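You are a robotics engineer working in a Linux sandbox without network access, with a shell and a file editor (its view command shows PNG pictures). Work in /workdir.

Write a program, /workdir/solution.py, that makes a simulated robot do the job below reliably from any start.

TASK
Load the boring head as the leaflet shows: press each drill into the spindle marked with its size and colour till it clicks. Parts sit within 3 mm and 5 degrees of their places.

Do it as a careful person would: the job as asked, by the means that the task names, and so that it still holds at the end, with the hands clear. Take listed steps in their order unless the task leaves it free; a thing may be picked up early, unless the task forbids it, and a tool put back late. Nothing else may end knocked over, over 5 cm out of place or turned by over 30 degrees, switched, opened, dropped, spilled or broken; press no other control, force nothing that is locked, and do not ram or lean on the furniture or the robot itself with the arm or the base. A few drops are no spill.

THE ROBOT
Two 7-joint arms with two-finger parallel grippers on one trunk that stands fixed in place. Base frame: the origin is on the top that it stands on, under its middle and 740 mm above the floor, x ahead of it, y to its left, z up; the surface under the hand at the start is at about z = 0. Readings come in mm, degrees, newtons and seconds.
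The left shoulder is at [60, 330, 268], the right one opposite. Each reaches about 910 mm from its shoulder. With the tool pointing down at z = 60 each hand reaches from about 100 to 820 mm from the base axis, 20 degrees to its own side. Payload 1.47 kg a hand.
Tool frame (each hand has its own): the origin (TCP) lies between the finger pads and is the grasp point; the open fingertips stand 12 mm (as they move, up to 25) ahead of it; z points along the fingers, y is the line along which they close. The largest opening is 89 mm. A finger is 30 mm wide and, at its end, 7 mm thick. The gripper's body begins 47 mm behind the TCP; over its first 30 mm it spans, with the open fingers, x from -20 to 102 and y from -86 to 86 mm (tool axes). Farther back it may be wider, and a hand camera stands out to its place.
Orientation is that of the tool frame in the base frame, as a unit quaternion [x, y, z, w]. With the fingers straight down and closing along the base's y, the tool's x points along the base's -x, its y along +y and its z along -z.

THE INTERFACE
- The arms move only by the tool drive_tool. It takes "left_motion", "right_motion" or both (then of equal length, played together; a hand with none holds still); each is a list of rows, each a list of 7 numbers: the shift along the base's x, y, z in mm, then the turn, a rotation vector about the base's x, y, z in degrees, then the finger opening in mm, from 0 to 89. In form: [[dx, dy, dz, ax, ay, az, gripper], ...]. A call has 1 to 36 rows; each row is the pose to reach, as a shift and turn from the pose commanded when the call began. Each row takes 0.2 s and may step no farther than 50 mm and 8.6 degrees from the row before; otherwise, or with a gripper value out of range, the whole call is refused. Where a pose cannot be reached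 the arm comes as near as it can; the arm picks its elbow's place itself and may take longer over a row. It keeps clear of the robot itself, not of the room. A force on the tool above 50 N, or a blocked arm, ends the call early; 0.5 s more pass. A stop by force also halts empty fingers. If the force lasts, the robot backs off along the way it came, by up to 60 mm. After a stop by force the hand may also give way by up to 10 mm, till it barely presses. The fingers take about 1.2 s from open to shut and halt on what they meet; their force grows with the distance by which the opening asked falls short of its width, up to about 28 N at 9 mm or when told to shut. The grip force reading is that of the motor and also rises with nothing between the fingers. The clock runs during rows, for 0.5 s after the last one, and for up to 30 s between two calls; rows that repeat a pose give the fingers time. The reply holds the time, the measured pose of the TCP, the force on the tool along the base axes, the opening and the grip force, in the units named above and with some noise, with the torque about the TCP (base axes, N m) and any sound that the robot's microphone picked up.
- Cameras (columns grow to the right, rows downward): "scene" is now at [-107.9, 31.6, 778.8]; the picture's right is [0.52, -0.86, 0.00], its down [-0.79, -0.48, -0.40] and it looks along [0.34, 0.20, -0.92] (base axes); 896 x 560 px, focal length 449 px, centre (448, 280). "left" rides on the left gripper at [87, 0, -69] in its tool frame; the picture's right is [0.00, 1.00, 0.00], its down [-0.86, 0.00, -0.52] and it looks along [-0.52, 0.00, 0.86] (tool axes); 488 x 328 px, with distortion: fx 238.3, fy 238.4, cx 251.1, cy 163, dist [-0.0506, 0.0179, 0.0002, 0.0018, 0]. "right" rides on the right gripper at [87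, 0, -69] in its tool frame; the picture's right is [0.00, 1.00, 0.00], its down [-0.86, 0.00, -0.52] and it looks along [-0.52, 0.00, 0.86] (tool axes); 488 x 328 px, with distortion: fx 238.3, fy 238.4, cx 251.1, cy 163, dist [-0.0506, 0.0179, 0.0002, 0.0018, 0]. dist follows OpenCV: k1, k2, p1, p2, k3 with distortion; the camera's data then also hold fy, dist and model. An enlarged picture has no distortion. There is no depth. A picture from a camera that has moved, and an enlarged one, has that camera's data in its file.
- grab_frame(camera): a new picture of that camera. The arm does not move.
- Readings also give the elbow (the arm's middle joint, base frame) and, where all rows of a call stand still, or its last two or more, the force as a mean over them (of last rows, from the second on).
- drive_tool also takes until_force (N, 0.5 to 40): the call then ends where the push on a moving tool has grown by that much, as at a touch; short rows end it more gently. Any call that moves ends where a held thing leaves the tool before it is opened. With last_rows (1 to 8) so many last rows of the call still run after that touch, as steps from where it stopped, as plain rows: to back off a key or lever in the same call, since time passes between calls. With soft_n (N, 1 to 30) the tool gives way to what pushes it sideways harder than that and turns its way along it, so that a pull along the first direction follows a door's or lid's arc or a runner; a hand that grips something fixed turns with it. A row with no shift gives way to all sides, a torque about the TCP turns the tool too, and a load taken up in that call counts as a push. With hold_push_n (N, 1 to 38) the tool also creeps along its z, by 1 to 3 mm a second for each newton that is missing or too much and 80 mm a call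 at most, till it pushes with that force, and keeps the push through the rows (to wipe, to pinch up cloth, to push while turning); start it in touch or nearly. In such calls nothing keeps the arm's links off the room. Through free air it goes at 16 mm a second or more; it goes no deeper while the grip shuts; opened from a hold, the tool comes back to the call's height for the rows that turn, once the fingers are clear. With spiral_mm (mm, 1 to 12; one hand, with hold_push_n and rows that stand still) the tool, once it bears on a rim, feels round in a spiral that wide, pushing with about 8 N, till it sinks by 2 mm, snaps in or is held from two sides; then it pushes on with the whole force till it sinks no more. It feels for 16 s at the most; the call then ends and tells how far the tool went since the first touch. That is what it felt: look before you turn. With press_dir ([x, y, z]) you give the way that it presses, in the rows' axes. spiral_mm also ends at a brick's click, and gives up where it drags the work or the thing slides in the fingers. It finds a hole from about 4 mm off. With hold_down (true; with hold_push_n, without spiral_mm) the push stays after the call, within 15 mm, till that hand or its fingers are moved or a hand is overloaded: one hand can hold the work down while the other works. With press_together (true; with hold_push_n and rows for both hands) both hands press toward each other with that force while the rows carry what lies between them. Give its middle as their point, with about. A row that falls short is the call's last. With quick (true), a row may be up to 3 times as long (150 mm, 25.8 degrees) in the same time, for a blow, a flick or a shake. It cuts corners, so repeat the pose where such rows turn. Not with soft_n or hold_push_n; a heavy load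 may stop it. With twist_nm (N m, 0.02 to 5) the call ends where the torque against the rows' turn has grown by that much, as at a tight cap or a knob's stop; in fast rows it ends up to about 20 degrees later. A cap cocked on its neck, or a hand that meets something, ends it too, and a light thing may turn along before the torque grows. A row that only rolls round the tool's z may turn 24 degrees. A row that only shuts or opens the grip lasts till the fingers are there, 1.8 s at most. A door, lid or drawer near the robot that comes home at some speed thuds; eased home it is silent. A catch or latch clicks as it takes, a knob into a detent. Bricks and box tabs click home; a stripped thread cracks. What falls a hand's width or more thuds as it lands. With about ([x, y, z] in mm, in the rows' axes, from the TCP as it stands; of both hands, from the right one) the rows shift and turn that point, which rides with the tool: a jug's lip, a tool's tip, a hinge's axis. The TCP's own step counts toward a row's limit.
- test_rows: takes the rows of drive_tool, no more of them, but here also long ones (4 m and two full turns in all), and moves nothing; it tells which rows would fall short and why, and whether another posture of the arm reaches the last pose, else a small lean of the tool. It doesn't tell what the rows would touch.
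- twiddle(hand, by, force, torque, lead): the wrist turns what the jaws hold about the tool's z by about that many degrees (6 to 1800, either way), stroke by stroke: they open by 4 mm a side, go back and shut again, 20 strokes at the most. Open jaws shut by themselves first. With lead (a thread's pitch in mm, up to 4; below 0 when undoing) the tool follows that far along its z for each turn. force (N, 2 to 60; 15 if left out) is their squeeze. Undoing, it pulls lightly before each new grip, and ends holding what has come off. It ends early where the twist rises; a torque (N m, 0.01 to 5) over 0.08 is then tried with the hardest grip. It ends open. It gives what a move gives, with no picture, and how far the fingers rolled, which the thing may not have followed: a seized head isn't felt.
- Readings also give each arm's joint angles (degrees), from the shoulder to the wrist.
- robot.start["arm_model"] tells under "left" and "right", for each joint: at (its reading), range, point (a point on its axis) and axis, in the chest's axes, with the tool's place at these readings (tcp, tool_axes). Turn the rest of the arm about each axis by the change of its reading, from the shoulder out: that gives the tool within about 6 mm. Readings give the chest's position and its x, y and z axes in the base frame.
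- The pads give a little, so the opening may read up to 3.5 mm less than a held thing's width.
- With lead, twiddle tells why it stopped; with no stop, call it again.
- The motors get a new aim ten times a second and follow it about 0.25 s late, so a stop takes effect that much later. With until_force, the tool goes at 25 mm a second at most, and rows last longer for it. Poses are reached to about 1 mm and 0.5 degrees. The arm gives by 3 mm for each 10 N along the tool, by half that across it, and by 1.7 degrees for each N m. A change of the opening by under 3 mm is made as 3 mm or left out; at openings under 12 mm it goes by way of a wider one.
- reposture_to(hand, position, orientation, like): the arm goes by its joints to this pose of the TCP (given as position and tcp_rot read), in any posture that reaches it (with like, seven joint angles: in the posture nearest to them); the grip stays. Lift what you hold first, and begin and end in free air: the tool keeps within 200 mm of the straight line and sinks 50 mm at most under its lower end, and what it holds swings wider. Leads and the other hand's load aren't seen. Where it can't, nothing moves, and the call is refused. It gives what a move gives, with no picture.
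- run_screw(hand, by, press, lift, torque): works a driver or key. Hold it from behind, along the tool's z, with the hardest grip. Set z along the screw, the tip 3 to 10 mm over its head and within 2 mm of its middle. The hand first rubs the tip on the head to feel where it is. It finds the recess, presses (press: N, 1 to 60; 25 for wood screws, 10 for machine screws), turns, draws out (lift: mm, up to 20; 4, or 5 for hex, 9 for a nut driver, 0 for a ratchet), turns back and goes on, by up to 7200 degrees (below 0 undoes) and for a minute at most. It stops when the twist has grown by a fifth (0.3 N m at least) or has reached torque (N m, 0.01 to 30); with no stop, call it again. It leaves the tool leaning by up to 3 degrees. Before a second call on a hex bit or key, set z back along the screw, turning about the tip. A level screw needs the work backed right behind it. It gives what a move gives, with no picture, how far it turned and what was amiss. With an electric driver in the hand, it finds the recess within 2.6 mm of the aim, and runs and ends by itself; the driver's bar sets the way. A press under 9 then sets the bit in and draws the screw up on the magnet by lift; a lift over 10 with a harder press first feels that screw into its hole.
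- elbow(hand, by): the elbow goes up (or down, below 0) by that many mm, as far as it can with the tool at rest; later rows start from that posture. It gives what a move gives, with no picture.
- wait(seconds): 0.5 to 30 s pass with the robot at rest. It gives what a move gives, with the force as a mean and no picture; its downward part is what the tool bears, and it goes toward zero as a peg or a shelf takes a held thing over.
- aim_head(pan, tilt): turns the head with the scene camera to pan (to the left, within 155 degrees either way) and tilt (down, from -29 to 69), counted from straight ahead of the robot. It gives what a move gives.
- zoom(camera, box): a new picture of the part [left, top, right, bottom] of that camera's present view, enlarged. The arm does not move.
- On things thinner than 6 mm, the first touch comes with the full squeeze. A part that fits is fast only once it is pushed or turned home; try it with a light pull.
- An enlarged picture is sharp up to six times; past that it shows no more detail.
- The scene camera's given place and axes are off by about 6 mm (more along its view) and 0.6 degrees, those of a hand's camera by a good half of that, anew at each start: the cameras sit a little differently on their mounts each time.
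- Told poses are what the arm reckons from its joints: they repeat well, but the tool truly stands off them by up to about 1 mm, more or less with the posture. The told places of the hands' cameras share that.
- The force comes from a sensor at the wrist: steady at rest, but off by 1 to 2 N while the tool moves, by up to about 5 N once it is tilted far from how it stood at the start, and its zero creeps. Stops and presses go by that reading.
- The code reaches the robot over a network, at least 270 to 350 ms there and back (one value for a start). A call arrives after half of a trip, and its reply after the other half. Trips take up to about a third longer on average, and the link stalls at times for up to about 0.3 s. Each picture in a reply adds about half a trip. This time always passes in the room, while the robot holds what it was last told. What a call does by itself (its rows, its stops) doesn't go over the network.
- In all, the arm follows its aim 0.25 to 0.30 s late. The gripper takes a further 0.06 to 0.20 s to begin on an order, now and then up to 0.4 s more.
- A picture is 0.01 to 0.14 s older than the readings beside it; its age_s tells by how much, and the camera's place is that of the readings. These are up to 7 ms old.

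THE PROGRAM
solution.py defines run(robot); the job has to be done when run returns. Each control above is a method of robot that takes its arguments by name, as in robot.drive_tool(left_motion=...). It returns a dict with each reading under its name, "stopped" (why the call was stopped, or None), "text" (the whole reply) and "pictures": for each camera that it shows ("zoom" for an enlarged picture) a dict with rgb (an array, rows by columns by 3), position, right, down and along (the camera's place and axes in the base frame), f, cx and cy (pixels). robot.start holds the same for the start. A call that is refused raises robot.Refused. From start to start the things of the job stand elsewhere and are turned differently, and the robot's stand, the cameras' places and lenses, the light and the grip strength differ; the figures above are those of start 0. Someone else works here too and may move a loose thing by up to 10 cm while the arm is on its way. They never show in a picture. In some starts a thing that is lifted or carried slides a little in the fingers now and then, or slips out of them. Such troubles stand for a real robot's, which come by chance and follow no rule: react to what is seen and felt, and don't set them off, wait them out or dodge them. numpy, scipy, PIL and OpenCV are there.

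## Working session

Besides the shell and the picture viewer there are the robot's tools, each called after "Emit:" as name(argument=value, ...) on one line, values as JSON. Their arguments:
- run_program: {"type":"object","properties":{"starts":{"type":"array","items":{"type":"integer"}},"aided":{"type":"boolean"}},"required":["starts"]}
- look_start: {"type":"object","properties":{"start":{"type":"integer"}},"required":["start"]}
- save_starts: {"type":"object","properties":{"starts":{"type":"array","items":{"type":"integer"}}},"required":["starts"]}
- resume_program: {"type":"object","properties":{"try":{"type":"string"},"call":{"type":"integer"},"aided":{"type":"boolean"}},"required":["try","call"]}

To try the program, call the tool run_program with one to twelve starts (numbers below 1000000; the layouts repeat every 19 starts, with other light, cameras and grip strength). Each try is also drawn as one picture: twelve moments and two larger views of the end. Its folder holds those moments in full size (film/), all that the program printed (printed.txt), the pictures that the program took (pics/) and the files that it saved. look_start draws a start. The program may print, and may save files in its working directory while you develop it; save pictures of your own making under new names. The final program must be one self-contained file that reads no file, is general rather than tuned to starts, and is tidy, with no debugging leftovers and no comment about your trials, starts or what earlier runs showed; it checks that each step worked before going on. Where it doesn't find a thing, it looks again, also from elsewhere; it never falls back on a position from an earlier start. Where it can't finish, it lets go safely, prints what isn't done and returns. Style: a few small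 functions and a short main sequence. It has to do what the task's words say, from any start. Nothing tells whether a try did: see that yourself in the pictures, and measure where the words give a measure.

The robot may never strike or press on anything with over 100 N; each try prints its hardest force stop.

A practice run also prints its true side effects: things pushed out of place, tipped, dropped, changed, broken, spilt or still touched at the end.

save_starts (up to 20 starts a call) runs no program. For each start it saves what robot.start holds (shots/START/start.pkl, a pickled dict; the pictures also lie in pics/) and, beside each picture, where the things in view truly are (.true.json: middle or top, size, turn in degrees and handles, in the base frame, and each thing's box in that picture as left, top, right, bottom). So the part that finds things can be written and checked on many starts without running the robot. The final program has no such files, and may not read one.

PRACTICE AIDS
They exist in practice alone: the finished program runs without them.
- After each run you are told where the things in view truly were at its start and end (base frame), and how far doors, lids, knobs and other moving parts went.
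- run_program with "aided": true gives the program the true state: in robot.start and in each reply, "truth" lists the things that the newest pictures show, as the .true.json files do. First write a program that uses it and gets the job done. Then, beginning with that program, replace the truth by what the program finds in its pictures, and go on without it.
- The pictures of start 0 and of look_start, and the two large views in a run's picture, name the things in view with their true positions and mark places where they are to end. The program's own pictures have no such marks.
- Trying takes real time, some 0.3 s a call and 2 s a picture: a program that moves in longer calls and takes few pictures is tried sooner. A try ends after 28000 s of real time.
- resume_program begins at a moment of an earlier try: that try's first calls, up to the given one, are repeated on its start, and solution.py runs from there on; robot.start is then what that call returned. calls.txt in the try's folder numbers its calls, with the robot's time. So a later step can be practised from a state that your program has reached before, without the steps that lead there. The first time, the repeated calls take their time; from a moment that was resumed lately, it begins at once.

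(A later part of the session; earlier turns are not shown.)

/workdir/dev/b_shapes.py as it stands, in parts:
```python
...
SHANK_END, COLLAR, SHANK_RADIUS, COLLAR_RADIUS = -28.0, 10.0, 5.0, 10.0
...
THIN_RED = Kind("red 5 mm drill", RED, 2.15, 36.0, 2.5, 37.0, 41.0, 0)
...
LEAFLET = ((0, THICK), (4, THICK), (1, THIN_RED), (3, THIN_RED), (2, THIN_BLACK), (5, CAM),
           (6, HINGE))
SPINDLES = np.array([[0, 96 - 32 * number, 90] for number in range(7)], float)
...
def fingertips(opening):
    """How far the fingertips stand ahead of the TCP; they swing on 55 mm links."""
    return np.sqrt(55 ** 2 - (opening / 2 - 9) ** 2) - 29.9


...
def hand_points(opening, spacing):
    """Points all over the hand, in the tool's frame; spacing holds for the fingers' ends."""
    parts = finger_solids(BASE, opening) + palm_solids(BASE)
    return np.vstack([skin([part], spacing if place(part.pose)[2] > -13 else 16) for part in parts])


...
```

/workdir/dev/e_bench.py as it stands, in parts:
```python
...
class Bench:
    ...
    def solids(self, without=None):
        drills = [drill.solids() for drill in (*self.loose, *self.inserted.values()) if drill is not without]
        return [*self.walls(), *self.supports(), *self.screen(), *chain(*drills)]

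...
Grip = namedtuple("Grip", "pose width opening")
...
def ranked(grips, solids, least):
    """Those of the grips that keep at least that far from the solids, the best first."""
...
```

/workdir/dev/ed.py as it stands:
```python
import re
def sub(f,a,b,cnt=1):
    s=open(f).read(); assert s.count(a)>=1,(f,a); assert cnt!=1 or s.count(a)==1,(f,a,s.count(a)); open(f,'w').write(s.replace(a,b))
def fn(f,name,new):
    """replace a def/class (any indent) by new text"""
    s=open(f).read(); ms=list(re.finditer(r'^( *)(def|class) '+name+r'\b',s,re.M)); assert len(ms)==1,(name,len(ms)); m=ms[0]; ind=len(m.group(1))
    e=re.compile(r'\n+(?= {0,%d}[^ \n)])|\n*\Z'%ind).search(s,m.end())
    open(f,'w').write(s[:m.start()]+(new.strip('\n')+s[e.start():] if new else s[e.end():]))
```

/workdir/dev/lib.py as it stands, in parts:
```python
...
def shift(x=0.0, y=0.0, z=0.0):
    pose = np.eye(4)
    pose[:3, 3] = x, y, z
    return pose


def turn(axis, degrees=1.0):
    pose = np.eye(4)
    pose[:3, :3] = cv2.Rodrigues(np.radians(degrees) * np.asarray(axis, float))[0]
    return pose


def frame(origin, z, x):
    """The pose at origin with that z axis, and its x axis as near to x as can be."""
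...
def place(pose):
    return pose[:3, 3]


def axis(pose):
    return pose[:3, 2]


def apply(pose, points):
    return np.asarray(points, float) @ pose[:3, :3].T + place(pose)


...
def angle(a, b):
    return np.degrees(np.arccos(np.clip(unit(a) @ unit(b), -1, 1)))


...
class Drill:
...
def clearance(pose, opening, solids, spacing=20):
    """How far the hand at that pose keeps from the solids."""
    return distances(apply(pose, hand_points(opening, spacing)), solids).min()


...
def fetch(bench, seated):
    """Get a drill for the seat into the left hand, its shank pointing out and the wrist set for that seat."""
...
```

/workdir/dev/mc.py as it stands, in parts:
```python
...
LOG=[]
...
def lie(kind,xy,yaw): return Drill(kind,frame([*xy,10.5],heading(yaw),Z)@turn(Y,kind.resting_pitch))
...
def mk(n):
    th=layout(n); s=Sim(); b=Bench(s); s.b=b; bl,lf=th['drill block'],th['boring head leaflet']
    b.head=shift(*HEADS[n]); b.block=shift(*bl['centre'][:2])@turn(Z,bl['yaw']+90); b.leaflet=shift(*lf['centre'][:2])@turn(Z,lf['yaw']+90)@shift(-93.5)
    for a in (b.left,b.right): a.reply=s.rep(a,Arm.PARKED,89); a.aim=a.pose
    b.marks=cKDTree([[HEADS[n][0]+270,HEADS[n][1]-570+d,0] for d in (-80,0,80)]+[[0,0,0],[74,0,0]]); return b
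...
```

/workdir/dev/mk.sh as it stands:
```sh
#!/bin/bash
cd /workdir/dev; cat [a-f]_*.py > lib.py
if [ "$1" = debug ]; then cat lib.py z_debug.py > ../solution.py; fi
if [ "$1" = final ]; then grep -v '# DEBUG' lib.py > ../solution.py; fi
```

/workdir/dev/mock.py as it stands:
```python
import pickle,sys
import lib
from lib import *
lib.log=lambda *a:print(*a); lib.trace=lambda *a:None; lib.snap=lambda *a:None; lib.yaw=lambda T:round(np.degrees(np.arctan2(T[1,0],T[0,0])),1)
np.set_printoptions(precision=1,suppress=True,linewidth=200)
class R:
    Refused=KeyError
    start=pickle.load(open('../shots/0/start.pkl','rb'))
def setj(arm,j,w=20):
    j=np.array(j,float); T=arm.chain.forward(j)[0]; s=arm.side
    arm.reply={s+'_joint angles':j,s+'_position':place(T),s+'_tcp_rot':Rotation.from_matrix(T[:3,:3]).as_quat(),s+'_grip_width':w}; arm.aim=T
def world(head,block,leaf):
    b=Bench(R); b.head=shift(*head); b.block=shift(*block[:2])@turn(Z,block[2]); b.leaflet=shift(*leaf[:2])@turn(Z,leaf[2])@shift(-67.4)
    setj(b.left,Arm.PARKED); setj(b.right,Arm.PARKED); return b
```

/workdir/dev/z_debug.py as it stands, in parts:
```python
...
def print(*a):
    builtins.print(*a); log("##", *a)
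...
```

View /workdir/runs/024_start103/pics/034_zoom.png

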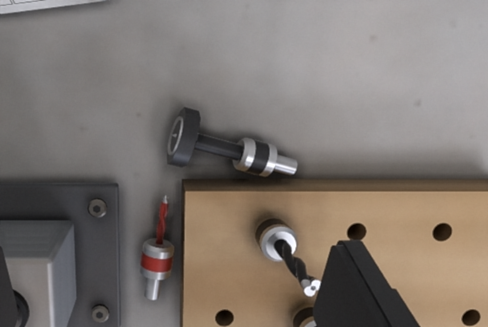

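View /workdir/runs/024_start103/pics/031_zoom.png

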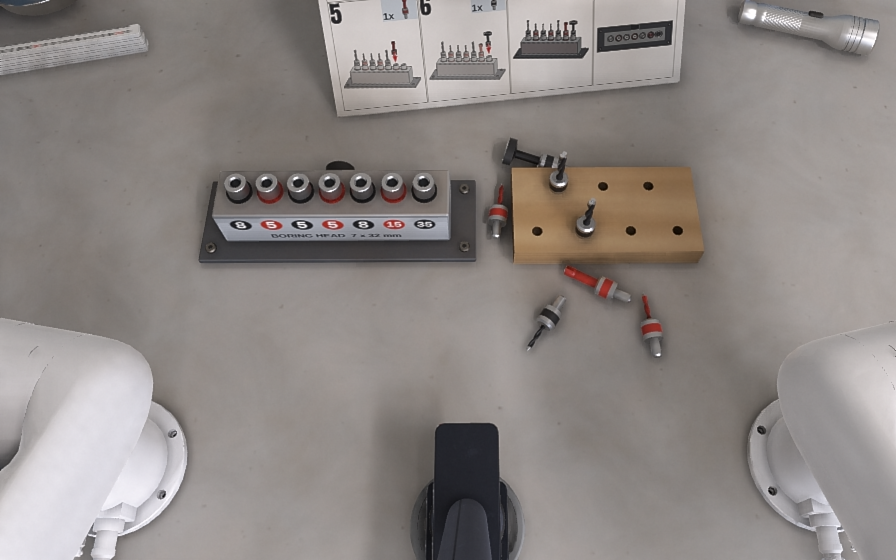

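```bash
cd /workdir/dev && mkdir -p old24 && cp [a-f]_*.py z_debug.py old24/ && cat > /tmp/e.py <<'E'
from ed import *
fn('e_bench.py','grips_across','''
def grips_across(drill, along, width, pitches=(0, 20, -20, 35, -35, 50, -50), rolls=(0, 12, -12, 20, -20),
                 yaws=(0,), asides=(0, -8, 8, -12, 12)):
    """Grips from above on a lying drill's point at `along`, each with how awkward it is."""
    contact, floor = apply(drill.pose, along * Z), place(drill.pose)[2] - COLLAR_RADIUS - 1
    for flip, yaw, aside, pitch, roll, gap in product((0, 180), yaws, asides, pitches, rolls, (12, 6)):
        opening = min(89, width + gap)
        pose = (frame(contact, -Z, axis(drill.pose)) @ turn(Z, yaw + flip) @ turn(X, roll) @ turn(Y, pitch)
                @ shift(aside, 0, 6 - fingertips(width)))
        lowest = min(apply(pose, hand_points(size, 20))[:, 2].min() for size in (width, opening))
        rise = max(0, floor + 2 - lowest)
        pose = shift(z=rise) @ pose
        if rise < 2 and clearance(pose, width + 3, drill.solids(), 4) > (-3 if yaw else 1):
            oddness = abs(yaw - yaws[0]) + abs(pitch) + abs(roll) + abs(aside)
            yield Grip(pose, width, opening), oddness / 20 + rise / 2 + (gap < 9)
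''')
fn('e_bench.py','lengthwise_grips','''
def lengthwise_grips(drill):
    """Grips with a finger on each end."""
    tip = drill.kind.tip
    return grips_across(drill, (tip + SHANK_END) / 2, tip - SHANK_END, pitches=(0, 10, -10, 20, -20), rolls=(0,),
                        yaws=(90, 86, 94, 82, 98), asides=(0, -3, 3, -6, 6, -8, 8))
''')
E
python /tmp/e.py 2>&1 || PYTHONPATH=. python /tmp/e.py; ./mk.sh; cat > t14.py <<'E'
from mc import *
rng=np.random.default_rng(0)
for k in range(8):
    b=mk(8); b.head=shift(*rng.normal(0,.3,2))@b.head; b.block=shift(*(rng.normal(0,.4,2)+.4))@b.block
    b.inserted={n:Drill(kd,b.head@shift(*(SPINDLES[n]+10*Z))) for n,kd in LEAFLET[:3]}
    d=lie(THIN_RED,np.array([323.4,-33.6])+rng.normal(0,.5,2),-7+rng.normal(0,1)); d.pose[2,3]=rng.uniform(10.2,12); b.loose=[d]
    t=time.time(); g=ranked(lengthwise_grips(d),b.solids(d),1)
    print(len(g),round(time.time()-t,1),[(round(clearance(x.pose,x.opening,b.solids(d),4),1),x.opening,round(angle(axis(x.pose),-Z)),lib.yaw(x.pose)) for x in g[:4]])
    LOG.clear(); seated=Drill(THIN_RED,b.head@shift(*(SPINDLES[3]+10*Z)))
    try: fetch(b,seated); r='ok'
    except Setback as e: r=str(e)
    print(r,[l for l in LOG if l.startswith('pick')],sum('TEST' in l for l in LOG),round(time.time()-t))
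E
python t14.py
```

```text
Traceback (most recent call last):
  File "/tmp/e.py", line 1, in <module>
    from ed import *
ModuleNotFoundError: No module named 'ed'
20 3.0 [(np.float64(1.8), 81.0, 0, np.float64(-91.7)), (np.float64(1.6), 81.0, 0, np.float64(-91.7)), (np.float64(3.5), 81.0, 10, np.float64(-91.7)), (np.float64(3.5), 81.0, 10, np.float64(88.3))]
ok ['pick right red 5 mm drill [323.1 -33.4  11.5] 69.0 81.0 tilt 0 room 1.8', 'pick right red 5 mm drill [ 420.  -300.    10.5] 10.0 22.0 tilt 0 room 15.6'] 0 8
8 2.2 [(np.float64(2.6), 81.0, 0, np.float64(-90.2)), (np.float64(2.3), 81.0, 0, np.float64(-90.2)), (np.float64(2.6), 75.0, 0, np.float64(-90.2)), (np.float64(2.3), 75.0, 0, np.float64(-90.2))]
ok ['pick right red 5 mm drill [322.2 -33.7  10.5] 69.0 81.0 tilt 0 room 2.6', 'pick right red 5 mm drill [ 420.  -300.    10.5] 10.0 22.0 tilt 0 room 15.7'] 0 8
16 2.6 [(np.float64(2.6), 81.0, 0, np.float64(-89.7)), (np.float64(2.2), 81.0, 0, np.float64(-89.7)), (np.float64(2.6), 75.0, 0, np.float64(-89.7)), (np.float64(2.3), 81.0, 10, np.float64(-89.7))]
ok ['pick right red 5 mm drill [323.3 -32.9  11.4] 69.0 81.0 tilt 0 room 2.6', 'pick right red 5 mm drill [ 420.  -300.    10.5] 10.0 22.0 tilt 0 room 15.8'] 0 9
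16 3.0 [(np.float64(3.1), 81.0, 0, np.float64(-90.0)), (np.float64(3.0), 81.0, 0, np.float64(-90.0)), (np.float64(3.1), 75.0, 0, np.float64(-90.0)), (np.float64(2.9), 75.0, 0, np.float64(-90.0))]
ok ['pick right red 5 mm drill [323.2 -33.5  10.9] 69.0 81.0 tilt 0 room 3.1', 'pick right red 5 mm drill [ 420.  -300.    10.5] 10.0 22.0 tilt 0 room 15.5'] 0 8
14 2.2 [(np.float64(1.8), 81.0, 0, np.float64(-88.2)), (np.float64(1.3), 81.0, 0, np.float64(-92.2)), (np.float64(1.1), 81.0, 0, np.float64(-88.2)), (np.float64(1.8), 75.0, 0, np.float64(-88.2))]
ok ['pick right red 5 mm drill [323.1 -33.7  10.8] 69.0 81.0 tilt 0 room 1.8', 'pick right red 5 mm drill [ 420.  -300.    10.5] 10.0 22.0 tilt 0 room 15.7'] 0 7
18 2.4 [(np.float64(2.3), 81.0, 0, np.float64(-91.5)), (np.float64(1.9), 81.0, 0, np.float64(-87.5)), (np.float64(1.3), 81.0, 0, np.float64(-91.5)), (np.float64(2.1), 75.0, 0, np.float64(-91.5))]
ok ['pick right red 5 mm drill [323.5 -33.8  11.3] 69.0 81.0 tilt 0 room 2.3', 'pick right red 5 mm drill [ 420.  -300.    10.5] 10.0 22.0 tilt 0 room 15.6'] 0 9
10 3.1 [(np.float64(3.2), 81.0, 0, np.float64(-90.3)), (np.float64(2.9), 81.0, 0, np.float64(-90.3)), (np.float64(3.2), 75.0, 0, np.float64(-90.3)), (np.float64(2.9), 75.0, 0, np.float64(-90.3))]
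ok ['pick right red 5 mm drill [323.4 -33.3  10.5] 69.0 81.0 tilt 0 room 3.2', 'pick right red 5 mm drill [ 420.  -300.    10.5] 10.0 22.0 tilt 0 room 15.3'] 0 10
18 2.5 [(np.float64(2.6), 81.0, 0, np.float64(-91.3)), (np.float64(1.7), 81.0, 0, np.float64(-91.3)), (np.float64(2.5), 75.0, 0, np.float64(-91.3)), (np.float64(1.8), 81.0, 0, np.float64(-87.3))]
ok ['pick right red 5 mm drill [323.2 -34.2  11.2] 69.0 81.0 tilt 0 room 2.6', 'pick right red 5 mm drill [ 420.  -300.    10.5] 10.0 22.0 tilt 0 room 15.6'] 0 7
```

```bash
cd /workdir/dev && grep -B4 -A6 "t 477.6" ../runs/023_start84/log.txt | cut -c1-220; grep -n "47[0-9]\.[0-9]" ../runs/023_start84/calls.txt | cut -c1-300; grep -B8 -A6 "stopped on its way" ../runs/024_start108/log.txt | cut -c1-220
```

```text
    go right 467.2 [324.  -78.1 169.2] 1 [ 38 -25   0 156  24  37 -62]
pick right red 5 mm drill [323.5 -33.3  11.7] 69.0 81.0 tilt 20 room 0.1
  confirm red 5 mm drill [-0.   0.9 -0.7  0.   0.  -0. ] 1.0
    pic 11
    t 477.6 right [329.3 -35.3  49.8] F [-0.7, 0.0, 0.1] w 80.4 {'until_force': 6, 'err': 23.1} STOP ['stopped in row 12 (right hand): the force on the tool changed by as much as was asked']
## Spindle 4: the right hand was stopped on its way.
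    go right 482.6 [ 288.4 -438.2  328.5] 1 [ 10 -70 -24 149 -22  79  -2]
leaflet [554.1 -43.8 132.3] 7.0
wide [('black 35 ', 1.13, [181.0, 32.0, 9.0]), ('red 15 mm', 1.0, [235.0, -144.0, 11.0]), ('black 5 m', 0.98, [201.0, -82.0, 11.0]), ('red 5 mm ', 0.96, [323.0, -32.0, 11.0]), ('black 35 ', 0.71, [352.0, 121.0, 79.0]), (
    go right 501.5 [315.7  12.4 152.2] 1 [ 34  -8  25 143 -23  37  76]
  seen red 5 mm drill 0.99 [329.6 -34.2  12.3] [ 1.  -0.1  0. ] True
184:184 473.7 s drive_tool
185:185 474.1 s zoom
186:186 477.6 s drive_tool
put down [ 360.6 -299.7   17. ]
    go right 404.6 [ 314.8 -317.8  162.3] 1 [ -13  -38    0  162   22   62 -114]
  seen red 5 mm drill 1.0 [ 366.2 -309.4   11. ] [ 0. -1. -0.] True
    go right 421.9 [ 365.5 -275.3  180.4] 1 [-16 -32  25 152  15  58  87]
pick right red 5 mm drill [ 366.1 -302.9   11.1] 10.0 22.0 tilt 0 room 48.3
  confirm red 5 mm drill [-0.  -0.7  0.9  0.1 -0.   0. ] 1.0
    pic 6
    t 433.1 right [ 365.8 -276.1   33.9] F [-0.9, -0.4, 2.6] w 21.3 {'until_force': 6, 'err': 3.8} STOP ['stopped in row 17 (right hand): the force on the tool changed by as much as was asked']
## Spindle 2: the right hand was stopped on its way.
    go right 438.5 [ 288.8 -438.   328.8] 1 [ 10 -70 -23 149 -22  79  -1]
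leaflet [482.7  26.4   0. ] 3.1 (0.76189095, 1.0)
wide [('black 35 ', 1.12, [30.0, -170.0, 9.0]), ('red 15 mm', 1.0, [181.0, -299.0, 9.0]), ('red 5 mm ', 1.0, [109.0, -29.0, 11.0]), ('black 5 m', 0.99, [256.0, -122.0, 10.0]), ('red 5 mm ', 0.98, [397.0, -243.0, 10.0]), 
    go right 462.9 [ 381.  -203.6  152.2] 1 [  3 -33  25 165   9  28  19]
  seen red 5 mm drill 1.0 [ 392.5 -248.2   10.2] [-0.6 -0.8  0. ] True
    go right 481.3 [146.1 -73.  172.7] 1 [ 28 -46  25 162  44  68  37]
```

View /workdir/runs/023_start84/c011.jpg

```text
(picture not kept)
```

```bash
cd /workdir/dev && ./mk.sh debug && nproc && (for i in 0 1; do (python mc.py "range($i,240,2)" > mc$i.out 2>&1 &) ; done); echo started
```

```text
2
started
```

Emit:
run_program(starts=[122,141,160,179,116,120,127,129,124,126,121,118])

```text
start 122: the program ran to its end; ended at 844 s after 365 calls; force stops 0; side effects: none; picture: runs/025_start122/film.png
truly, at the start (base frame, mm): thick drill middle [292.0, -125.0, 55.0], turned -90.0 degrees; thin drill middle [195.0, -188.0, 10.0], turned -175.0 degrees; thin drill middle [197.0, -80.0, 10.0], turned -35.0 degrees; thin drill middle [329.0, -35.0, 10.0], turned -97.0 degrees; thick drill middle [347.0, -100.0, 55.0], turned -90.0 degrees; cam borer middle [240.0, -138.0, 10.0], turned 133.0 degrees; hinge borer middle [392.0, -82.0, 13.0], turned 164.0 degrees; boring head leaflet middle [581.0, -42.0, 133.0], turned -83.0 degrees; drill block middle [320.0, -150.0, 15.0], turned -90.0 degrees; torch middle [590.0, -430.0, 22.0], turned -110.0 degrees; chuck box middle [710.0, -360.0, 25.0], turned -86.0 degrees
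truly, at the end (base frame, mm): thick drill middle [320.0, 236.0, 114.0], turned -90.0 degrees; thin drill middle [320.0, 140.0, 106.0], turned 35.0 degrees; thin drill middle [320.0, 171.0, 106.0], turned -3.0 degrees; thin drill middle [320.0, 204.0, 106.0], turned 105.0 degrees; thick drill middle [320.0, 108.0, 114.0], turned -90.0 degrees; cam borer middle [320.0, 75.0, 109.0], turned -22.0 degrees; hinge borer middle [320.0, 43.0, 111.0], turned -90.0 degrees; folding rule middle [550.0, 520.0, 17.0], turned -78.0 degrees; drill block middle [320.0, -150.0, 15.0], turned -90.0 degrees; torch middle [590.0, -430.0, 22.0], turned -110.0 degrees
All seven drills are home.

start 141: the program ran to its end; ended at 846 s after 370 calls; force stops 0; side effects: none; picture: runs/025_start141/film.png
truly, at the start (base frame, mm): thick drill middle [293.0, -125.0, 55.0], turned -90.0 degrees; thin drill middle [195.0, -188.0, 10.0], turned -175.0 degrees; thin drill middle [197.0, -80.0, 10.0], turned -35.0 degrees; thin drill middle [329.0, -35.0, 10.0], turned -97.0 degrees; thick drill middle [348.0, -100.0, 55.0], turned -90.0 degrees; cam borer middle [240.0, -138.0, 10.0], turned 133.0 degrees; hinge borer middle [392.0, -82.0, 13.0], turned 164.0 degrees; boring head leaflet middle [581.0, -42.0, 133.0], turned -83.0 degrees; drill block middle [320.0, -150.0, 15.0], turned -90.0 degrees
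truly, at the end (base frame, mm): thick drill middle [320.0, 108.0, 114.0], turned -90.0 degrees; thin drill middle [320.0, 140.0, 106.0], turned -1.0 degrees; thin drill middle [320.0, 172.0, 106.0], turned -4.0 degrees; thin drill middle [320.0, 204.0, 106.0], turned 120.0 degrees; thick drill middle [320.0, 236.0, 114.0], turned -90.0 degrees; cam borer middle [320.0, 76.0, 109.0], turned -23.0 degrees; hinge borer middle [320.0, 44.0, 111.0], turned -90.0 degrees; folding rule middle [550.0, 520.0, 17.0], turned -78.0 degrees; drill block middle [320.0, -150.0, 15.0], turned -90.0 degrees; torch middle [590.0, -430.0, 22.0], turned -110.0 degrees
All seven drills are home.

start 160: the program ran to its end; ended at 920 s after 393 calls; force stops 0; side effects: none; picture: runs/025_start160/film.png
truly, at the start (base frame, mm): thick drill middle [292.0, -125.0, 55.0], turned -90.0 degrees; thin drill middle [195.0, -188.0, 10.0], turned -175.0 degrees; thin drill middle [197.0, -80.0, 10.0], turned -35.0 degrees; thin drill middle [329.0, -35.0, 10.0], turned -97.0 degrees; thick drill middle [347.0, -100.0, 55.0], turned -90.0 degrees; cam borer middle [240.0, -138.0, 10.0], turned 133.0 degrees; hinge borer middle [392.0, -82.0, 13.0], turned 164.0 degrees; drill block middle [320.0, -150.0, 15.0], turned -90.0 degrees; boring head leaflet middle [581.0, -42.0, 133.0], turned -83.0 degrees; torch middle [590.0, -430.0, 22.0], turned -110.0 degrees
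truly, at the end (base frame, mm): thick drill middle [320.0, 108.0, 114.0], turned -88.0 degrees; thin drill middle [320.0, 140.0, 106.0], turned 13.0 degrees; thin drill middle [320.0, 172.0, 106.0], turned -2.0 degrees; thin drill middle [320.0, 204.0, 106.0], turned 166.0 degrees; thick drill middle [320.0, 236.0, 114.0], turned -90.0 degrees; cam borer middle [320.0, 76.0, 109.0], turned -17.0 degrees; hinge borer middle [320.0, 43.0, 111.0], turned -144.0 degrees; folding rule middle [550.0, 520.0, 17.0], turned -78.0 degrees; drill block middle [320.0, -150.0, 15.0], turned -90.0 degrees; torch middle [590.0, -430.0, 22.0], turned -110.0 degrees
Spindle 7: the black 35 mm borer slipped out of the right hand.
All seven drills are home.

start 179: the program ran to its end; ended at 842 s after 379 calls; force stops 0; side effects: none; picture: runs/025_start179/film.png
truly, at the start (base frame, mm): thick drill middle [292.0, -125.0, 55.0], turned -90.0 degrees; thin drill middle [195.0, -188.0, 10.0], turned -175.0 degrees; thin drill middle [197.0, -80.0, 10.0], turned -35.0 degrees; thin drill middle [329.0, -35.0, 10.0], turned -97.0 degrees; thick drill middle [347.0, -100.0, 55.0], turned -90.0 degrees; cam borer middle [240.0, -138.0, 10.0], turned 133.0 degrees; hinge borer middle [392.0, -82.0, 13.0], turned 164.0 degrees; drill block middle [320.0, -150.0, 15.0], turned -90.0 degrees; boring head leaflet middle [581.0, -42.0, 133.0], turned -83.0 degrees; torch middle [590.0, -430.0, 22.0], turned -110.0 degrees; chuck box middle [710.0, -360.0, 25.0], turned -86.0 degrees
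truly, at the end (base frame, mm): thick drill middle [320.0, 236.0, 114.0], turned -90.0 degrees; thin drill middle [320.0, 204.0, 106.0], turned 3.0 degrees; thin drill middle [320.0, 172.0, 106.0], turned 0.0 degrees; thin drill middle [320.0, 140.0, 106.0], turned 78.0 degrees; thick drill middle [320.0, 108.0, 114.0], turned -90.0 degrees; cam borer middle [320.0, 75.0, 109.0], turned -24.0 degrees; hinge borer middle [321.0, 44.0, 111.0], turned -90.0 degrees; folding rule middle [550.0, 520.0, 17.0], turned -78.0 degrees; drill block middle [320.0, -150.0, 15.0], turned -90.0 degrees; torch middle [590.0, -430.0, 22.0], turned -110.0 degrees
All seven drills are home.

start 116: the program ran to its end; ended at 935 s after 406 calls; force stops 0; side effects: none; picture: runs/025_start116/film.png
truly, at the start (base frame, mm): thick drill middle [193.0, 25.0, 55.0], turned -90.0 degrees; thin drill middle [286.0, 57.0, 10.0], turned 105.0 degrees; thin drill middle [152.0, 144.0, 10.0], turned -176.0 degrees; thin drill middle [131.0, -18.0, 10.0], turned -175.0 degrees; thick drill middle [248.0, 50.0, 55.0], turned -90.0 degrees; cam borer middle [320.0, -82.0, 10.0], turned -65.0 degrees; hinge borer middle [127.0, 42.0, 13.0], turned -175.0 degrees; boring head leaflet middle [448.0, 230.0, 133.0], turned -99.0 degrees; drill block middle [220.0, 0.0, 15.0], turned -90.0 degrees; stop pin box middle [610.0, 530.0, 23.0], turned -95.0 degrees; folding rule middle [450.0, 670.0, 17.0], turned -78.0 degrees
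truly, at the end (base frame, mm): thick drill middle [220.0, 386.0, 114.0], turned -60.0 degrees; thin drill middle [220.0, 290.0, 106.0], turned -92.0 degrees; thin drill middle [220.0, 322.0, 106.0], turned 80.0 degrees; thin drill middle [220.0, 354.0, 106.0], turned 35.0 degrees; thick drill middle [220.0, 258.0, 114.0], turned -59.0 degrees; cam borer middle [220.0, 226.0, 109.0], turned -23.0 degrees; hinge borer middle [220.0, 194.0, 111.0], turned -90.0 degrees; boring head leaflet middle [448.0, 230.0, 133.0], turned -99.0 degrees; torch middle [490.0, -280.0, 22.0], turned -110.0 degrees; folding rule middle [450.0, 670.0, 17.0], turned -78.0 degrees
All seven drills are home.

start 120: the program ran to its end; ended at 1033 s after 433 calls; force stops 0; side effects: none; picture: runs/025_start120/film.png
truly, at the start (base frame, mm): thick drill middle [221.0, -141.0, 55.0], turned -88.0 degrees; thin drill middle [225.0, -328.0, 10.0], turned -48.0 degrees; thin drill middle [131.0, -27.0, 10.0], turned -123.0 degrees; thin drill middle [252.0, 6.0, 18.0], turned -15.0 degrees; thick drill middle [275.0, -114.0, 55.0], turned -88.0 degrees; cam borer middle [336.0, -176.0, 10.0], turned 18.0 degrees; hinge borer middle [285.0, -280.0, 13.0], turned 104.0 degrees; boring head leaflet middle [533.0, 94.0, 133.0], turned -88.0 degrees; drill block middle [249.0, -165.0, 15.0], turned -88.0 degrees; torch middle [490.0, -430.0, 22.0], turned -110.0 degrees; chuck box middle [610.0, -360.0, 25.0], turned -86.0 degrees
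truly, at the end (base frame, mm): thick drill middle [220.0, 108.0, 114.0], turned -88.0 degrees; thin drill middle [220.0, 204.0, 106.0], turned -14.0 degrees; thin drill middle [220.0, 172.0, 106.0], turned -11.0 degrees; thin drill middle [220.0, 140.0, 106.0], turned -3.0 degrees; thick drill middle [220.0, 236.0, 114.0], turned -57.0 degrees; cam borer middle [220.0, 76.0, 109.0], turned -12.0 degrees; hinge borer middle [220.0, 43.0, 111.0], turned -91.0 degrees; folding rule middle [450.0, 520.0, 17.0], turned -78.0 degrees; torch middle [490.0, -430.0, 22.0], turned -110.0 degrees; drill block middle [249.0, -165.0, 15.0], turned -88.0 degrees; steel parts dish middle [580.0, 560.0, 21.0], turned -90.0 degrees; stop pin box middle [610.0, 380.0, 23.0], turned -95.0 degrees; chuck box middle [610.0, -360.0, 25.0], turned -86.0 degrees
Spindle 7: the black 35 mm borer slipped out of the right hand.
Spindle 7: the black 35 mm borer slipped out of the right hand.
Spindle 7: the black 35 mm borer slipped out of the right hand.
All seven drills are home.

start 127: the program ran to its end; ended at 1114 s after 495 calls; force stops 0; side effects: none; picture: runs/025_start127/film.png
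truly, at the start (base frame, mm): thick drill middle [142.0, -125.0, 55.0], turned -90.0 degrees; thin drill middle [142.0, -225.0, 47.0], turned 125.0 degrees; thin drill middle [252.0, -127.0, 10.0], turned 58.0 degrees; thin drill middle [115.0, -31.0, 10.0], turned 167.0 degrees; thick drill middle [197.0, -100.0, 55.0], turned -90.0 degrees; cam borer middle [186.0, -290.0, 10.0], turned -24.0 degrees; hinge borer middle [35.0, -179.0, 13.0], turned 32.0 degrees; boring head leaflet middle [482.0, 26.0, 133.0], turned -87.0 degrees; torch middle [440.0, -430.0, 22.0], turned -110.0 degrees; collet box middle [560.0, -510.0, 20.0], turned -97.0 degrees; chuck box middle [560.0, -360.0, 25.0], turned -86.0 degrees; drill block middle [170.0, -150.0, 15.0], turned -90.0 degrees; duct tape middle [540.0, -770.0, 24.0], turned -90.0 degrees
truly, at the end (base frame, mm): thick drill middle [170.0, 108.0, 114.0], turned -90.0 degrees; thin drill middle [170.0, 204.0, 106.0], turned 80.0 degrees; thin drill middle [170.0, 172.0, 106.0], turned -178.0 degrees; thin drill middle [170.0, 140.0, 106.0], turned -5.0 degrees; thick drill middle [170.0, 236.0, 114.0], turned 121.0 degrees; cam borer middle [170.0, 76.0, 109.0], turned 11.0 degrees; hinge borer middle [170.0, 43.0, 111.0], turned -90.0 degrees; folding rule middle [400.0, 520.0, 17.0], turned -78.0 degrees; torch middle [440.0, -430.0, 22.0], turned -110.0 degrees; stop pin box middle [560.0, 380.0, 23.0], turned -95.0 degrees; chuck box middle [560.0, -360.0, 25.0], turned -86.0 degrees; steel parts dish middle [530.0, 560.0, 21.0], turned -90.0 degrees; collet box middle [560.0, -510.0, 20.0], turned -97.0 degrees; drill block middle [170.0, -150.0, 15.0], turned -90.0 degrees
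Spindle 1: the left hand was stopped on its way.
Spindle 2: the right hand got no proper hold of the red 5 mm drill.
All seven drills are home.

start 129: the program ran to its end; ended at 767 s after 357 calls; force stops 0; side effects: none; picture: runs/025_start129/film.png
truly, at the start (base frame, mm): thick drill middle [212.0, 109.0, 55.0], turned -86.0 degrees; thin drill middle [114.0, 70.0, 10.0], turned 64.0 degrees; thin drill middle [315.0, -9.0, 10.0], turned -106.0 degrees; thin drill middle [313.0, 102.0, 10.0], turned -106.0 degrees; thick drill middle [265.0, 137.0, 55.0], turned -86.0 degrees; cam borer middle [326.0, 55.0, 10.0], turned -52.0 degrees; hinge borer middle [117.0, -46.0, 13.0], turned -173.0 degrees; boring head leaflet middle [510.0, 250.0, 133.0], turned -96.0 degrees; drill block middle [241.0, 86.0, 15.0], turned -86.0 degrees; stop pin box middle [610.0, 580.0, 23.0], turned -95.0 degrees; folding rule middle [450.0, 720.0, 17.0], turned -78.0 degrees
truly, at the end (base frame, mm): thick drill middle [220.0, 436.0, 114.0], turned -56.0 degrees; thin drill middle [220.0, 404.0, 106.0], turned 1.0 degrees; thin drill middle [220.0, 372.0, 106.0], turned -1.0 degrees; thin drill middle [220.0, 340.0, 106.0], turned -15.0 degrees; thick drill middle [220.0, 308.0, 114.0], turned -86.0 degrees; cam borer middle [220.0, 276.0, 109.0], turned -11.0 degrees; hinge borer middle [220.0, 244.0, 111.0], turned -90.0 degrees; boring head leaflet middle [510.0, 250.0, 133.0], turned -96.0 degrees; torch middle [490.0, -230.0, 22.0], turned -110.0 degrees; small roller middle [270.0, -730.0, 24.0], turned -90.0 degrees; paint brush middle [460.0, -650.0, 8.0], turned -98.0 degrees; duct tape middle [590.0, -570.0, 24.0], turned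 -90.0 degrees
All seven drills are home.

start 124: the program ran to its end; ended at 822 s after 374 calls; force stops 0; side effects: none; picture: runs/025_start124/film.png
truly, at the start (base frame, mm): thick drill middle [202.0, -84.0, 55.0], turned -80.0 degrees; thin drill middle [437.0, -69.0, 10.0], turned -32.0 degrees; thin drill middle [296.0, -86.0, 10.0], turned -76.0 degrees; thin drill middle [416.0, -243.0, 10.0], turned -126.0 degrees; thick drill middle [251.0, -49.0, 55.0], turned -80.0 degrees; cam borer middle [354.0, -302.0, 10.0], turned 45.0 degrees; hinge borer middle [169.0, -231.0, 13.0], turned -119.0 degrees; boring head leaflet middle [623.0, 27.0, 133.0], turned -87.0 degrees; drill block middle [233.0, -103.0, 15.0], turned -80.0 degrees
truly, at the end (base frame, mm): thick drill middle [320.0, 108.0, 114.0], turned -79.0 degrees; thin drill middle [320.0, 140.0, 106.0], turned -1.0 degrees; thin drill middle [320.0, 172.0, 106.0], turned -29.0 degrees; thin drill middle [320.0, 204.0, 106.0], turned -1.0 degrees; thick drill middle [320.0, 236.0, 114.0], turned -79.0 degrees; cam borer middle [320.0, 76.0, 109.0], turned -12.0 degrees; hinge borer middle [320.0, 44.0, 111.0], turned -116.0 degrees; folding rule middle [550.0, 520.0, 17.0], turned -78.0 degrees; torch middle [590.0, -430.0, 22.0], turned -110.0 degrees
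All seven drills are home.

start 126: the program ran to its end; ended at 763 s after 349 calls; force stops 0; side effects: none; picture: runs/025_start126/film.png
truly, at the start (base frame, mm): thick drill middle [203.0, -113.0, 55.0], turned -113.0 degrees; thin drill middle [317.0, -139.0, 10.0], turned -45.0 degrees; thin drill middle [318.0, -316.0, 10.0], turned -33.0 degrees; thin drill middle [177.0, -33.0, 10.0], turned 32.0 degrees; thick drill middle [263.0, -112.0, 55.0], turned -113.0 degrees; cam borer middle [121.0, -51.0, 10.0], turned 138.0 degrees; hinge borer middle [85.0, -110.0, 13.0], turned 36.0 degrees; boring head leaflet middle [538.0, 74.0, 133.0], turned -69.0 degrees; torch middle [590.0, -430.0, 22.0], turned -110.0 degrees; collet box middle [710.0, -510.0, 20.0], turned -97.0 degrees; chuck box middle [710.0, -360.0, 25.0], turned -86.0 degrees; drill block middle [218.0, -147.0, 15.0], turned -113.0 degrees
truly, at the end (base frame, mm): thick drill middle [320.0, 236.0, 114.0], turned -82.0 degrees; thin drill middle [320.0, 203.0, 106.0], turned 0.0 degrees; thin drill middle [320.0, 171.0, 106.0], turned -1.0 degrees; thin drill middle [320.0, 139.0, 106.0], turned 14.0 degrees; thick drill middle [320.0, 108.0, 114.0], turned -114.0 degrees; cam borer middle [320.0, 76.0, 109.0], turned 11.0 degrees; hinge borer middle [320.0, 43.0, 111.0], turned -80.0 degrees; folding rule middle [550.0, 520.0, 17.0], turned -78.0 degrees; torch middle [590.0, -430.0, 22.0], turned -110.0 degrees; drill block middle [218.0, -147.0, 15.0], turned -113.0 degrees
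All seven drills are home.

start 121: the program ran to its end; ended at 1481 s after 544 calls; force stops 0; side effects: none; picture: runs/025_start121/film.png
truly, at the start (base frame, mm): thick drill middle [193.0, 25.0, 55.0], turned -90.0 degrees; thin drill middle [315.0, 66.0, 10.0], turned -7.0 degrees; thin drill middle [106.0, 6.0, 10.0], turned -56.0 degrees; thin drill middle [104.0, -85.0, 10.0], turned -4.0 degrees; thick drill middle [248.0, 50.0, 55.0], turned -90.0 degrees; cam borer middle [297.0, -134.0, 10.0], turned -128.0 degrees; hinge borer middle [292.0, -14.0, 13.0], turned 14.0 degrees; boring head leaflet middle [503.0, 131.0, 133.0], turned -88.0 degrees; drill block middle [220.0, 0.0, 15.0], turned -90.0 degrees; torch middle [490.0, -280.0, 22.0], turned -110.0 degrees; chuck box middle [610.0, -210.0, 25.0], turned -86.0 degrees
truly, at the end (base frame, mm): thick drill middle [220.0, 258.0, 114.0], turned -59.0 degrees; thin drill middle [220.0, 290.0, 106.0], turned -125.0 degrees; thin drill middle [220.0, 322.0, 106.0], turned -12.0 degrees; thin drill middle [220.0, 354.0, 106.0], turned 10.0 degrees; thick drill middle [220.0, 386.0, 114.0], turned -60.0 degrees; cam borer middle [220.0, 226.0, 109.0], turned -13.0 degrees; hinge borer middle [220.0, 194.0, 111.0], turned -161.0 degrees; torch middle [490.0, -280.0, 22.0], turned -110.0 degrees; folding rule middle [450.0, 670.0, 17.0], turned -78.0 degrees; boring head leaflet middle [503.0, 131.0, 133.0], turned -88.0 degrees
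Spindle 2: the red 5 mm drill slipped out of the right hand.
Spindle 7: no black 35 mm borer was found.
Spindle 7: no black 35 mm borer was found.
All seven drills are home.

start 118: the program ran to its end; ended at 890 s after 393 calls; force stops 0; side effects: none; picture: runs/025_start118/film.png
truly, at the start (base frame, mm): thick drill middle [204.0, -37.0, 55.0], turned -95.0 degrees; thin drill middle [301.0, -21.0, 10.0], turned 92.0 degrees; thin drill middle [416.0, 64.0, 10.0], turned 167.0 degrees; thin drill middle [345.0, 67.0, 10.0], turned -180.0 degrees; thick drill middle [261.0, -17.0, 55.0], turned -95.0 degrees; cam borer middle [265.0, 101.0, 12.0], turned -119.0 degrees; hinge borer middle [148.0, -180.0, 13.0], turned 70.0 degrees; boring head leaflet middle [626.0, 109.0, 133.0], turned -96.0 degrees; drill block middle [230.0, -65.0, 15.0], turned -95.0 degrees; torch middle [590.0, -330.0, 22.0], turned -110.0 degrees
truly, at the end (base frame, mm): thick drill middle [320.0, 208.0, 114.0], turned -97.0 degrees; thin drill middle [320.0, 239.0, 106.0], turned 55.0 degrees; thin drill middle [320.0, 272.0, 106.0], turned 11.0 degrees; thin drill middle [320.0, 304.0, 106.0], turned -34.0 degrees; thick drill middle [320.0, 336.0, 114.0], turned -62.0 degrees; cam borer middle [320.0, 175.0, 109.0], turned 55.0 degrees; hinge borer middle [320.0, 143.0, 111.0], turned -90.0 degrees; torch middle [590.0, -330.0, 22.0], turned -110.0 degrees; folding rule middle [550.0, 620.0, 17.0], turned -78.0 degrees
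All seven drills are home.
```

```bash
cd /workdir/runs; echo == 121; grep -n "35\|##\|hidden" 025_start121/log.txt | grep -v " go \|push" | cut -c1-330; echo == 120; grep -n -B7 -A1 "##" 025_start120/log.txt | cut -c1-250; echo == 127; grep -n -B6 -A3 "## Spindle" 025_start127/log.txt | cut -c1-250
```

```text
== 121
8:block [220.4  -0.3   0. ] -0.1 [(0.9063541, 0.9838709677419355), (0.8729611, 0.9758064516129032)]
11:wide [('black 35 ', 1.04, [287.0, -3.0, 17.0]), ('black 5 m', 1.0, [110.0, 1.0, 10.0]), ('red 5 mm ', 1.0, [110.0, -85.0, 12.0]), ('red 15 mm', 0.98, [306.0, -138.0, 10.0]), ('red 5 mm ', 0.96, [322.0, 65.0, 11.0]), ('black 35 ', 0.87, [277.0, -2.0, 37.0]), ('black 8 m', 0.82, [249.0, 50.0, 40.0]), ('black 8 m', 0.81, [193.0,
23:  seen black 35 mm borer 0.97 [291.7 -13.2  13.6] [ 0.2 -1.   0.2] True
26:  seen black 35 mm borer 0.99 [290.8 -12.9  12.7] [ 0.3 -1.   0.1] True
84:## Spindle 2: the red 5 mm drill slipped out of the right hand.
87:wide [('red 5 mm ', 1.0, [379.0, 124.0, 11.0]), ('red 5 mm ', 1.0, [110.0, -85.0, 13.0]), ('red 15 mm', 0.98, [306.0, -138.0, 10.0]), ('black 5 m', 0.98, [110.0, 1.0, 10.0]), ('black 35 ', 0.97, [281.0, -3.0, 17.0]), ('black 5 m', 0.7, [304.0, -46.0, 8.0]), ('black 8 m', 0.69, [270.0, -1.0, 39.0]), ('black 35 ', 0.65, [247.0,
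105:wide [('red 5 mm ', 1.0, [112.0, -85.0, 11.0]), ('black 5 m', 0.97, [111.0, 1.0, 11.0]), ('red 15 mm', 0.96, [306.0, -138.0, 11.0]), ('black 35 ', 0.85, [285.0, -3.0, 12.0]), ('black 5 m', 0.68, [283.0, -5.0, 33.0]), ('black 5 m', 0.62, [249.0, 184.0, 76.0])]
112:wide [('red 5 mm ', 0.99, [379.0, 123.0, 12.0]), ('black 35 ', 0.86, [286.0, -5.0, 11.0]), ('black 5 m', 0.59, [236.0, 165.0, 75.0]), ('black 35 ', 0.58, [121.0, 283.0, 8.0])]
119:wide [('black 5 m', 0.95, [110.0, 0.0, 9.0]), ('red 5 mm ', 0.73, [110.0, -87.0, 10.0]), ('black 8 m', 0.59, [222.0, 352.0, 100.0]), ('black 35 ', 0.57, [221.0, 416.0, 76.0]), ('black 5 m', 0.57, [221.0, 297.0, 106.0])]
127:wide [('red 15 mm', 1.0, [306.0, -143.0, 12.0]), ('red 5 mm ', 0.63, [378.0, 116.0, 11.0]), ('black 8 m', 0.59, [282.0, -76.0, 19.0]), ('black 8 m', 0.57, [284.0, -7.0, 11.0]), ('black 35 ', 0.57, [310.0, -159.0, 9.0])]
130:  seen black 35 mm borer 0.73 [286.2 -14.6  13. ] [ 0.2 -1.   0.2] True
149:    t 700.0 left [220.4 353.2 127.8] F [-0.2, -0.1, -1.2] w 19.7 {'until_force': 6, 'err': 4.4} STOP ['stopped in row 18 (left hand): the force on the tool changed by as much as was asked']
156:    t 707.7 left [220.3 353.1 122.8] F [-1.1, -0.2, 9.3] w 19.7 {'err': 4.2}  ['heard: snap']
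252:## Spindle 7: no black 35 mm borer was found.
255:wide [('black 35 ', 0.99, [286.0, -3.0, 9.0]), ('black 35 ', 0.76, [271.0, -3.0, 37.0]), ('black 35 ', 0.67, [247.0, 278.0, 76.0])]
267:wide [('black 35 ', 0.85, [285.0, -3.0, 12.0]), ('black 5 m', 0.67, [282.0, -6.0, 33.0]), ('black 5 m', 0.63, [248.0, 185.0, 76.0])]
273:wide [('black 35 ', 0.91, [285.0, -6.0, 9.0]), ('black 35 ', 0.65, [113.0, 236.0, 50.0]), ('black 5 m', 0.58, [237.0, 165.0, 76.0])]
288:  seen black 35 mm borer 0.73 [286.2 -13.9  11.6] [ 0.2 -1.   0.1] True
290:  seen black 35 mm borer 0.73 [286.6 -12.9   9.5] [ 0.3 -1.   0.1] True
293:## Spindle 7: no black 35 mm borer was found.
296:wide [('black 35 ', 0.97, [281.0, -3.0, 17.0]), ('black 35 ', 0.75, [271.0, -3.0, 37.0]), ('black 5 m', 0.66, [305.0, -45.0, 8.0]), ('black 35 ', 0.66, [247.0, 279.0, 76.0])]
298:  seen black 35 mm borer 0.83 [287.  -14.5  12.8] [ 0.2 -1.   0.2] True
300:pick right black 35 mm borer [284.6  -3.4  10.7] 79.0 89 tilt 0 room 3.1
301:  confirm black 35 mm borer [-0.   0.3 -0.4  0.  -0.  -0. ] 1.08
308:  seen black 35 mm borer 1.05 [ 341.6 -159.6   13.4] [ 0.1 -1.   0.2] True
310:pick right black 35 mm borer [ 340.2 -148.3   11.6] 10.0 22.0 tilt 0 room 26.5
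311:  confirm black 35 mm borer [-0.  -0.2  0.7 -0.4 -0.   0. ] 0.96
316:  confirm black 35 mm borer [-1.1 -0.6  0.  -0.5 -0.4 -0. ] 0.88
318:  took left 34.8 35.0
321:  confirm black 35 mm borer [ 0.3  0.5  1.5  0.5  0.3 -0. ] 1.08
345:## All seven drills are home.
== 120
234-  seen black 35 mm borer 1.06 [ 401.  -242.6   14. ] [ 1.  -0.   0.1] True
235-    go right 774.3 [ 362.8 -241.3  178.3] 1 [ 16 -28   0 152   0  56  19]
236-pick right black 35 mm borer [ 389.6 -242.1   12.4] 10.0 22.0 tilt 0 room 41.2
237-  confirm black 35 mm borer [ 0.  -0.  -0.3  0.2 -0.  -0. ] 1.02
238-    pic 23
239-  took right 10.1 10.0
240-    t 788.2 right [ 362.3 -240.9   51.6] F [0.0, -0.2, -0.1] w 0.0 {'err': 2.2} STOP ['stopped in row 5 (right hand): the held thing left the tool']
241:## Spindle 7: the black 35 mm borer slipped out of the right hand.
242-    go right 796.2 [ 288.5 -437.8  329.5] 1 [ 10 -70 -23 149 -22  79  -1]
--
246-  seen black 35 mm borer 1.05 [ 400.2 -241.8   13.8] [ 1.  -0.   0.1] True
247-    go right 831.7 [ 361.3 -240.   178.7] 1 [  18  -28   -1  152   -1   56 -160]
248-pick right black 35 mm borer [ 388.8 -241.3   12.4] 10.0 22.0 tilt 0 room 40.4
249-  confirm black 35 mm borer [-0.   0.6 -0.9 -0.  -0.  -0. ] 1.0
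250-    pic 24
251-  took right 10.1 10.0
252-    t 846.0 right [ 361.  -240.3   53.7] F [0.3, 0.0, 0.1] w 0.0 {'err': 0.5} STOP ['stopped in row 6 (right hand): the held thing left the tool']
253:## Spindle 7: the black 35 mm borer slipped out of the right hand.
254-    go right 856.2 [ 288.6 -438.2  329.2] 1 [ 10 -70 -23 149 -22  79  -1]
--
258-  seen black 35 mm borer 1.05 [ 394.4 -240.7   14. ] [ 1.  -0.   0.1] True
259-    go right 888.5 [ 355.6 -240.2  178.6] 1 [ 16 -29   1 152   0  56  18]
260-pick right black 35 mm borer [ 383.  -240.5   12.4] 10.0 22.0 tilt 0 room 35.1
261-  confirm black 35 mm borer [ 0.  -0.   0.3 -0.1 -0.   0. ] 1.03
262-    pic 25
263-  took right 10.1 10.0
264-    t 902.5 right [ 356.6 -240.    53.8] F [0.2, -0.1, 0.4] w 0.0 {'err': 0.6} STOP ['stopped in row 6 (right hand): the held thing left the tool']
265:## Spindle 7: the black 35 mm borer slipped out of the right hand.
266-    go right 910.8 [ 288.3 -437.8  329. ] 1 [ 10 -70 -23 149 -22  80  -1]
--
295-     push 5.0 [ 1.4 -0.5  9.6] True
296-     push 5.0 [-1.4  1.3 14.6] True
297-     push 5.0 [-2.3  2.4 16.9] True
298-     push 5.0 [-1.1  1.8 19.9] True
299-  pushed True 5.0 [-1.1  1.8 19.9]
300-     eased [ 1.1 -0.3  0.3]
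301-    go left 1033.1 [288.7 438.6 329. ] 1 [ 10 -70 -24 149 -22  79  -2]
302:## All seven drills are home.
== 127
49-  TEST left hand would fall short: row 11, 12 (row 11: the arm would meet the other arm; short by 7.0 mm and 0.0 degrees; another posture of the arm reaches the last pose)
50-    go left 192.7 [ 142.5 -123.8  210.9] 1 [ 57  33  36  81 160 -72  35]
51-pick left black 8 mm drill [ 142.5 -124.7   39.8] 20.0 36.0 tilt 0 room 3.9
52-  confirm black 8 mm drill [ 0.4 -1.4  0.   0.  -0.  -0. ] 0.81
53-    pic 1
54-    t 202.7 left [ 142.4 -126.1   65.4] F [0.1, -0.1, -0.3] w 36.0 {'until_force': 6, 'err': 4.6}  ['left hand out of reach, approached as far as the arm can: row 16 (row 16: the arm would meet the other arm; short by 5.0 mm and 0.0 degrees)']
55:## Spindle 1: the left hand was stopped on its way.
56-  BACKTRACK left
57-    go left 213.9 [288.8 438.4 327.9] 2 [ 10 -70 -23 149 -22  79  -1]
58-leaflet [481.5  27.4   0. ] 3.2 (0.76785713, 1.0)
--
137-  seen red 5 mm drill 1.0 [ 356.3 -310.4   11.3] [-0. -1. -0.] True
138-    go right 442.9 [ 356.8 -277.1  180.4] 1 [-16 -34  25 153  16  59  87]
139-pick right red 5 mm drill [ 356.4 -303.9   11.3] 10.0 22.0 tilt 0 room 54.6
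140-  confirm red 5 mm drill [ 0.  -0.4  0.7  0.5 -0.   0. ] 0.97
141-    pic 7
142-  took right 0.0 10.0
143:## Spindle 2: the right hand got no proper hold of the red 5 mm drill.
144-    go right 463.9 [ 289.2 -438.4  328.6] 1 [ 10 -70 -24 149 -22  79  -1]
145-leaflet [481.6  27.4   0. ] 3.2 (0.76785713, 1.0)
146-wide [('black 35 ', 1.11, [29.0, -170.0, 10.0]), ('red 5 mm ', 1.0, [355.0, -215.0, 11.0]), ('red 5 mm ', 1.0, [108.0, -29.0, 11.0]), ('black 5 m', 1.0, [255.0, -122.0, 11.0]), ('red 15 mm', 1.0, [181.0, -298.0, 10.0]), ('red 15 mm', 0.65, [194.0
```

```bash
cd /workdir/dev && wc -l mc0.out mc1.out; cat mc0.out mc1.out | grep -v " ok " | cut -c1-200; pgrep -a python
```

```text
  120 mc0.out
  120 mc1.out
  240 total
20 L2 black 35  [78.  14.6] [-0.3 -0.9  0.1] FAIL the fingers found no room round the black 35 mm borer 174s  T30
152 L9 red 15 mm [ 74.1 -20.9] [ 0.2 -1.  -0.1] FAIL the fingers found no room round the red 15 mm borer 15s  T0
194 L15 black 35  [ 81.4 -39.1] [-0.7 -0.7  0.1] FAIL the fingers found no room round the black 35 mm borer 85s  T420
121 L14 red 5 mm  [83.6 50.4] [ 0.3 -1.   0. ] FAIL the fingers found no room round the red 5 mm drill 129s  T95
181 L1 red 15 mm [  61.7 -237.5] [-1.  -0.3 -0.1] FAIL the fingers found no room round the red 15 mm borer 40s  T32
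201 L3 red 5 mm  [ 75.4 -38.1] [-1.  -0.1  0. ] FAIL the fingers found no room round the red 5 mm drill 49s  T163
```

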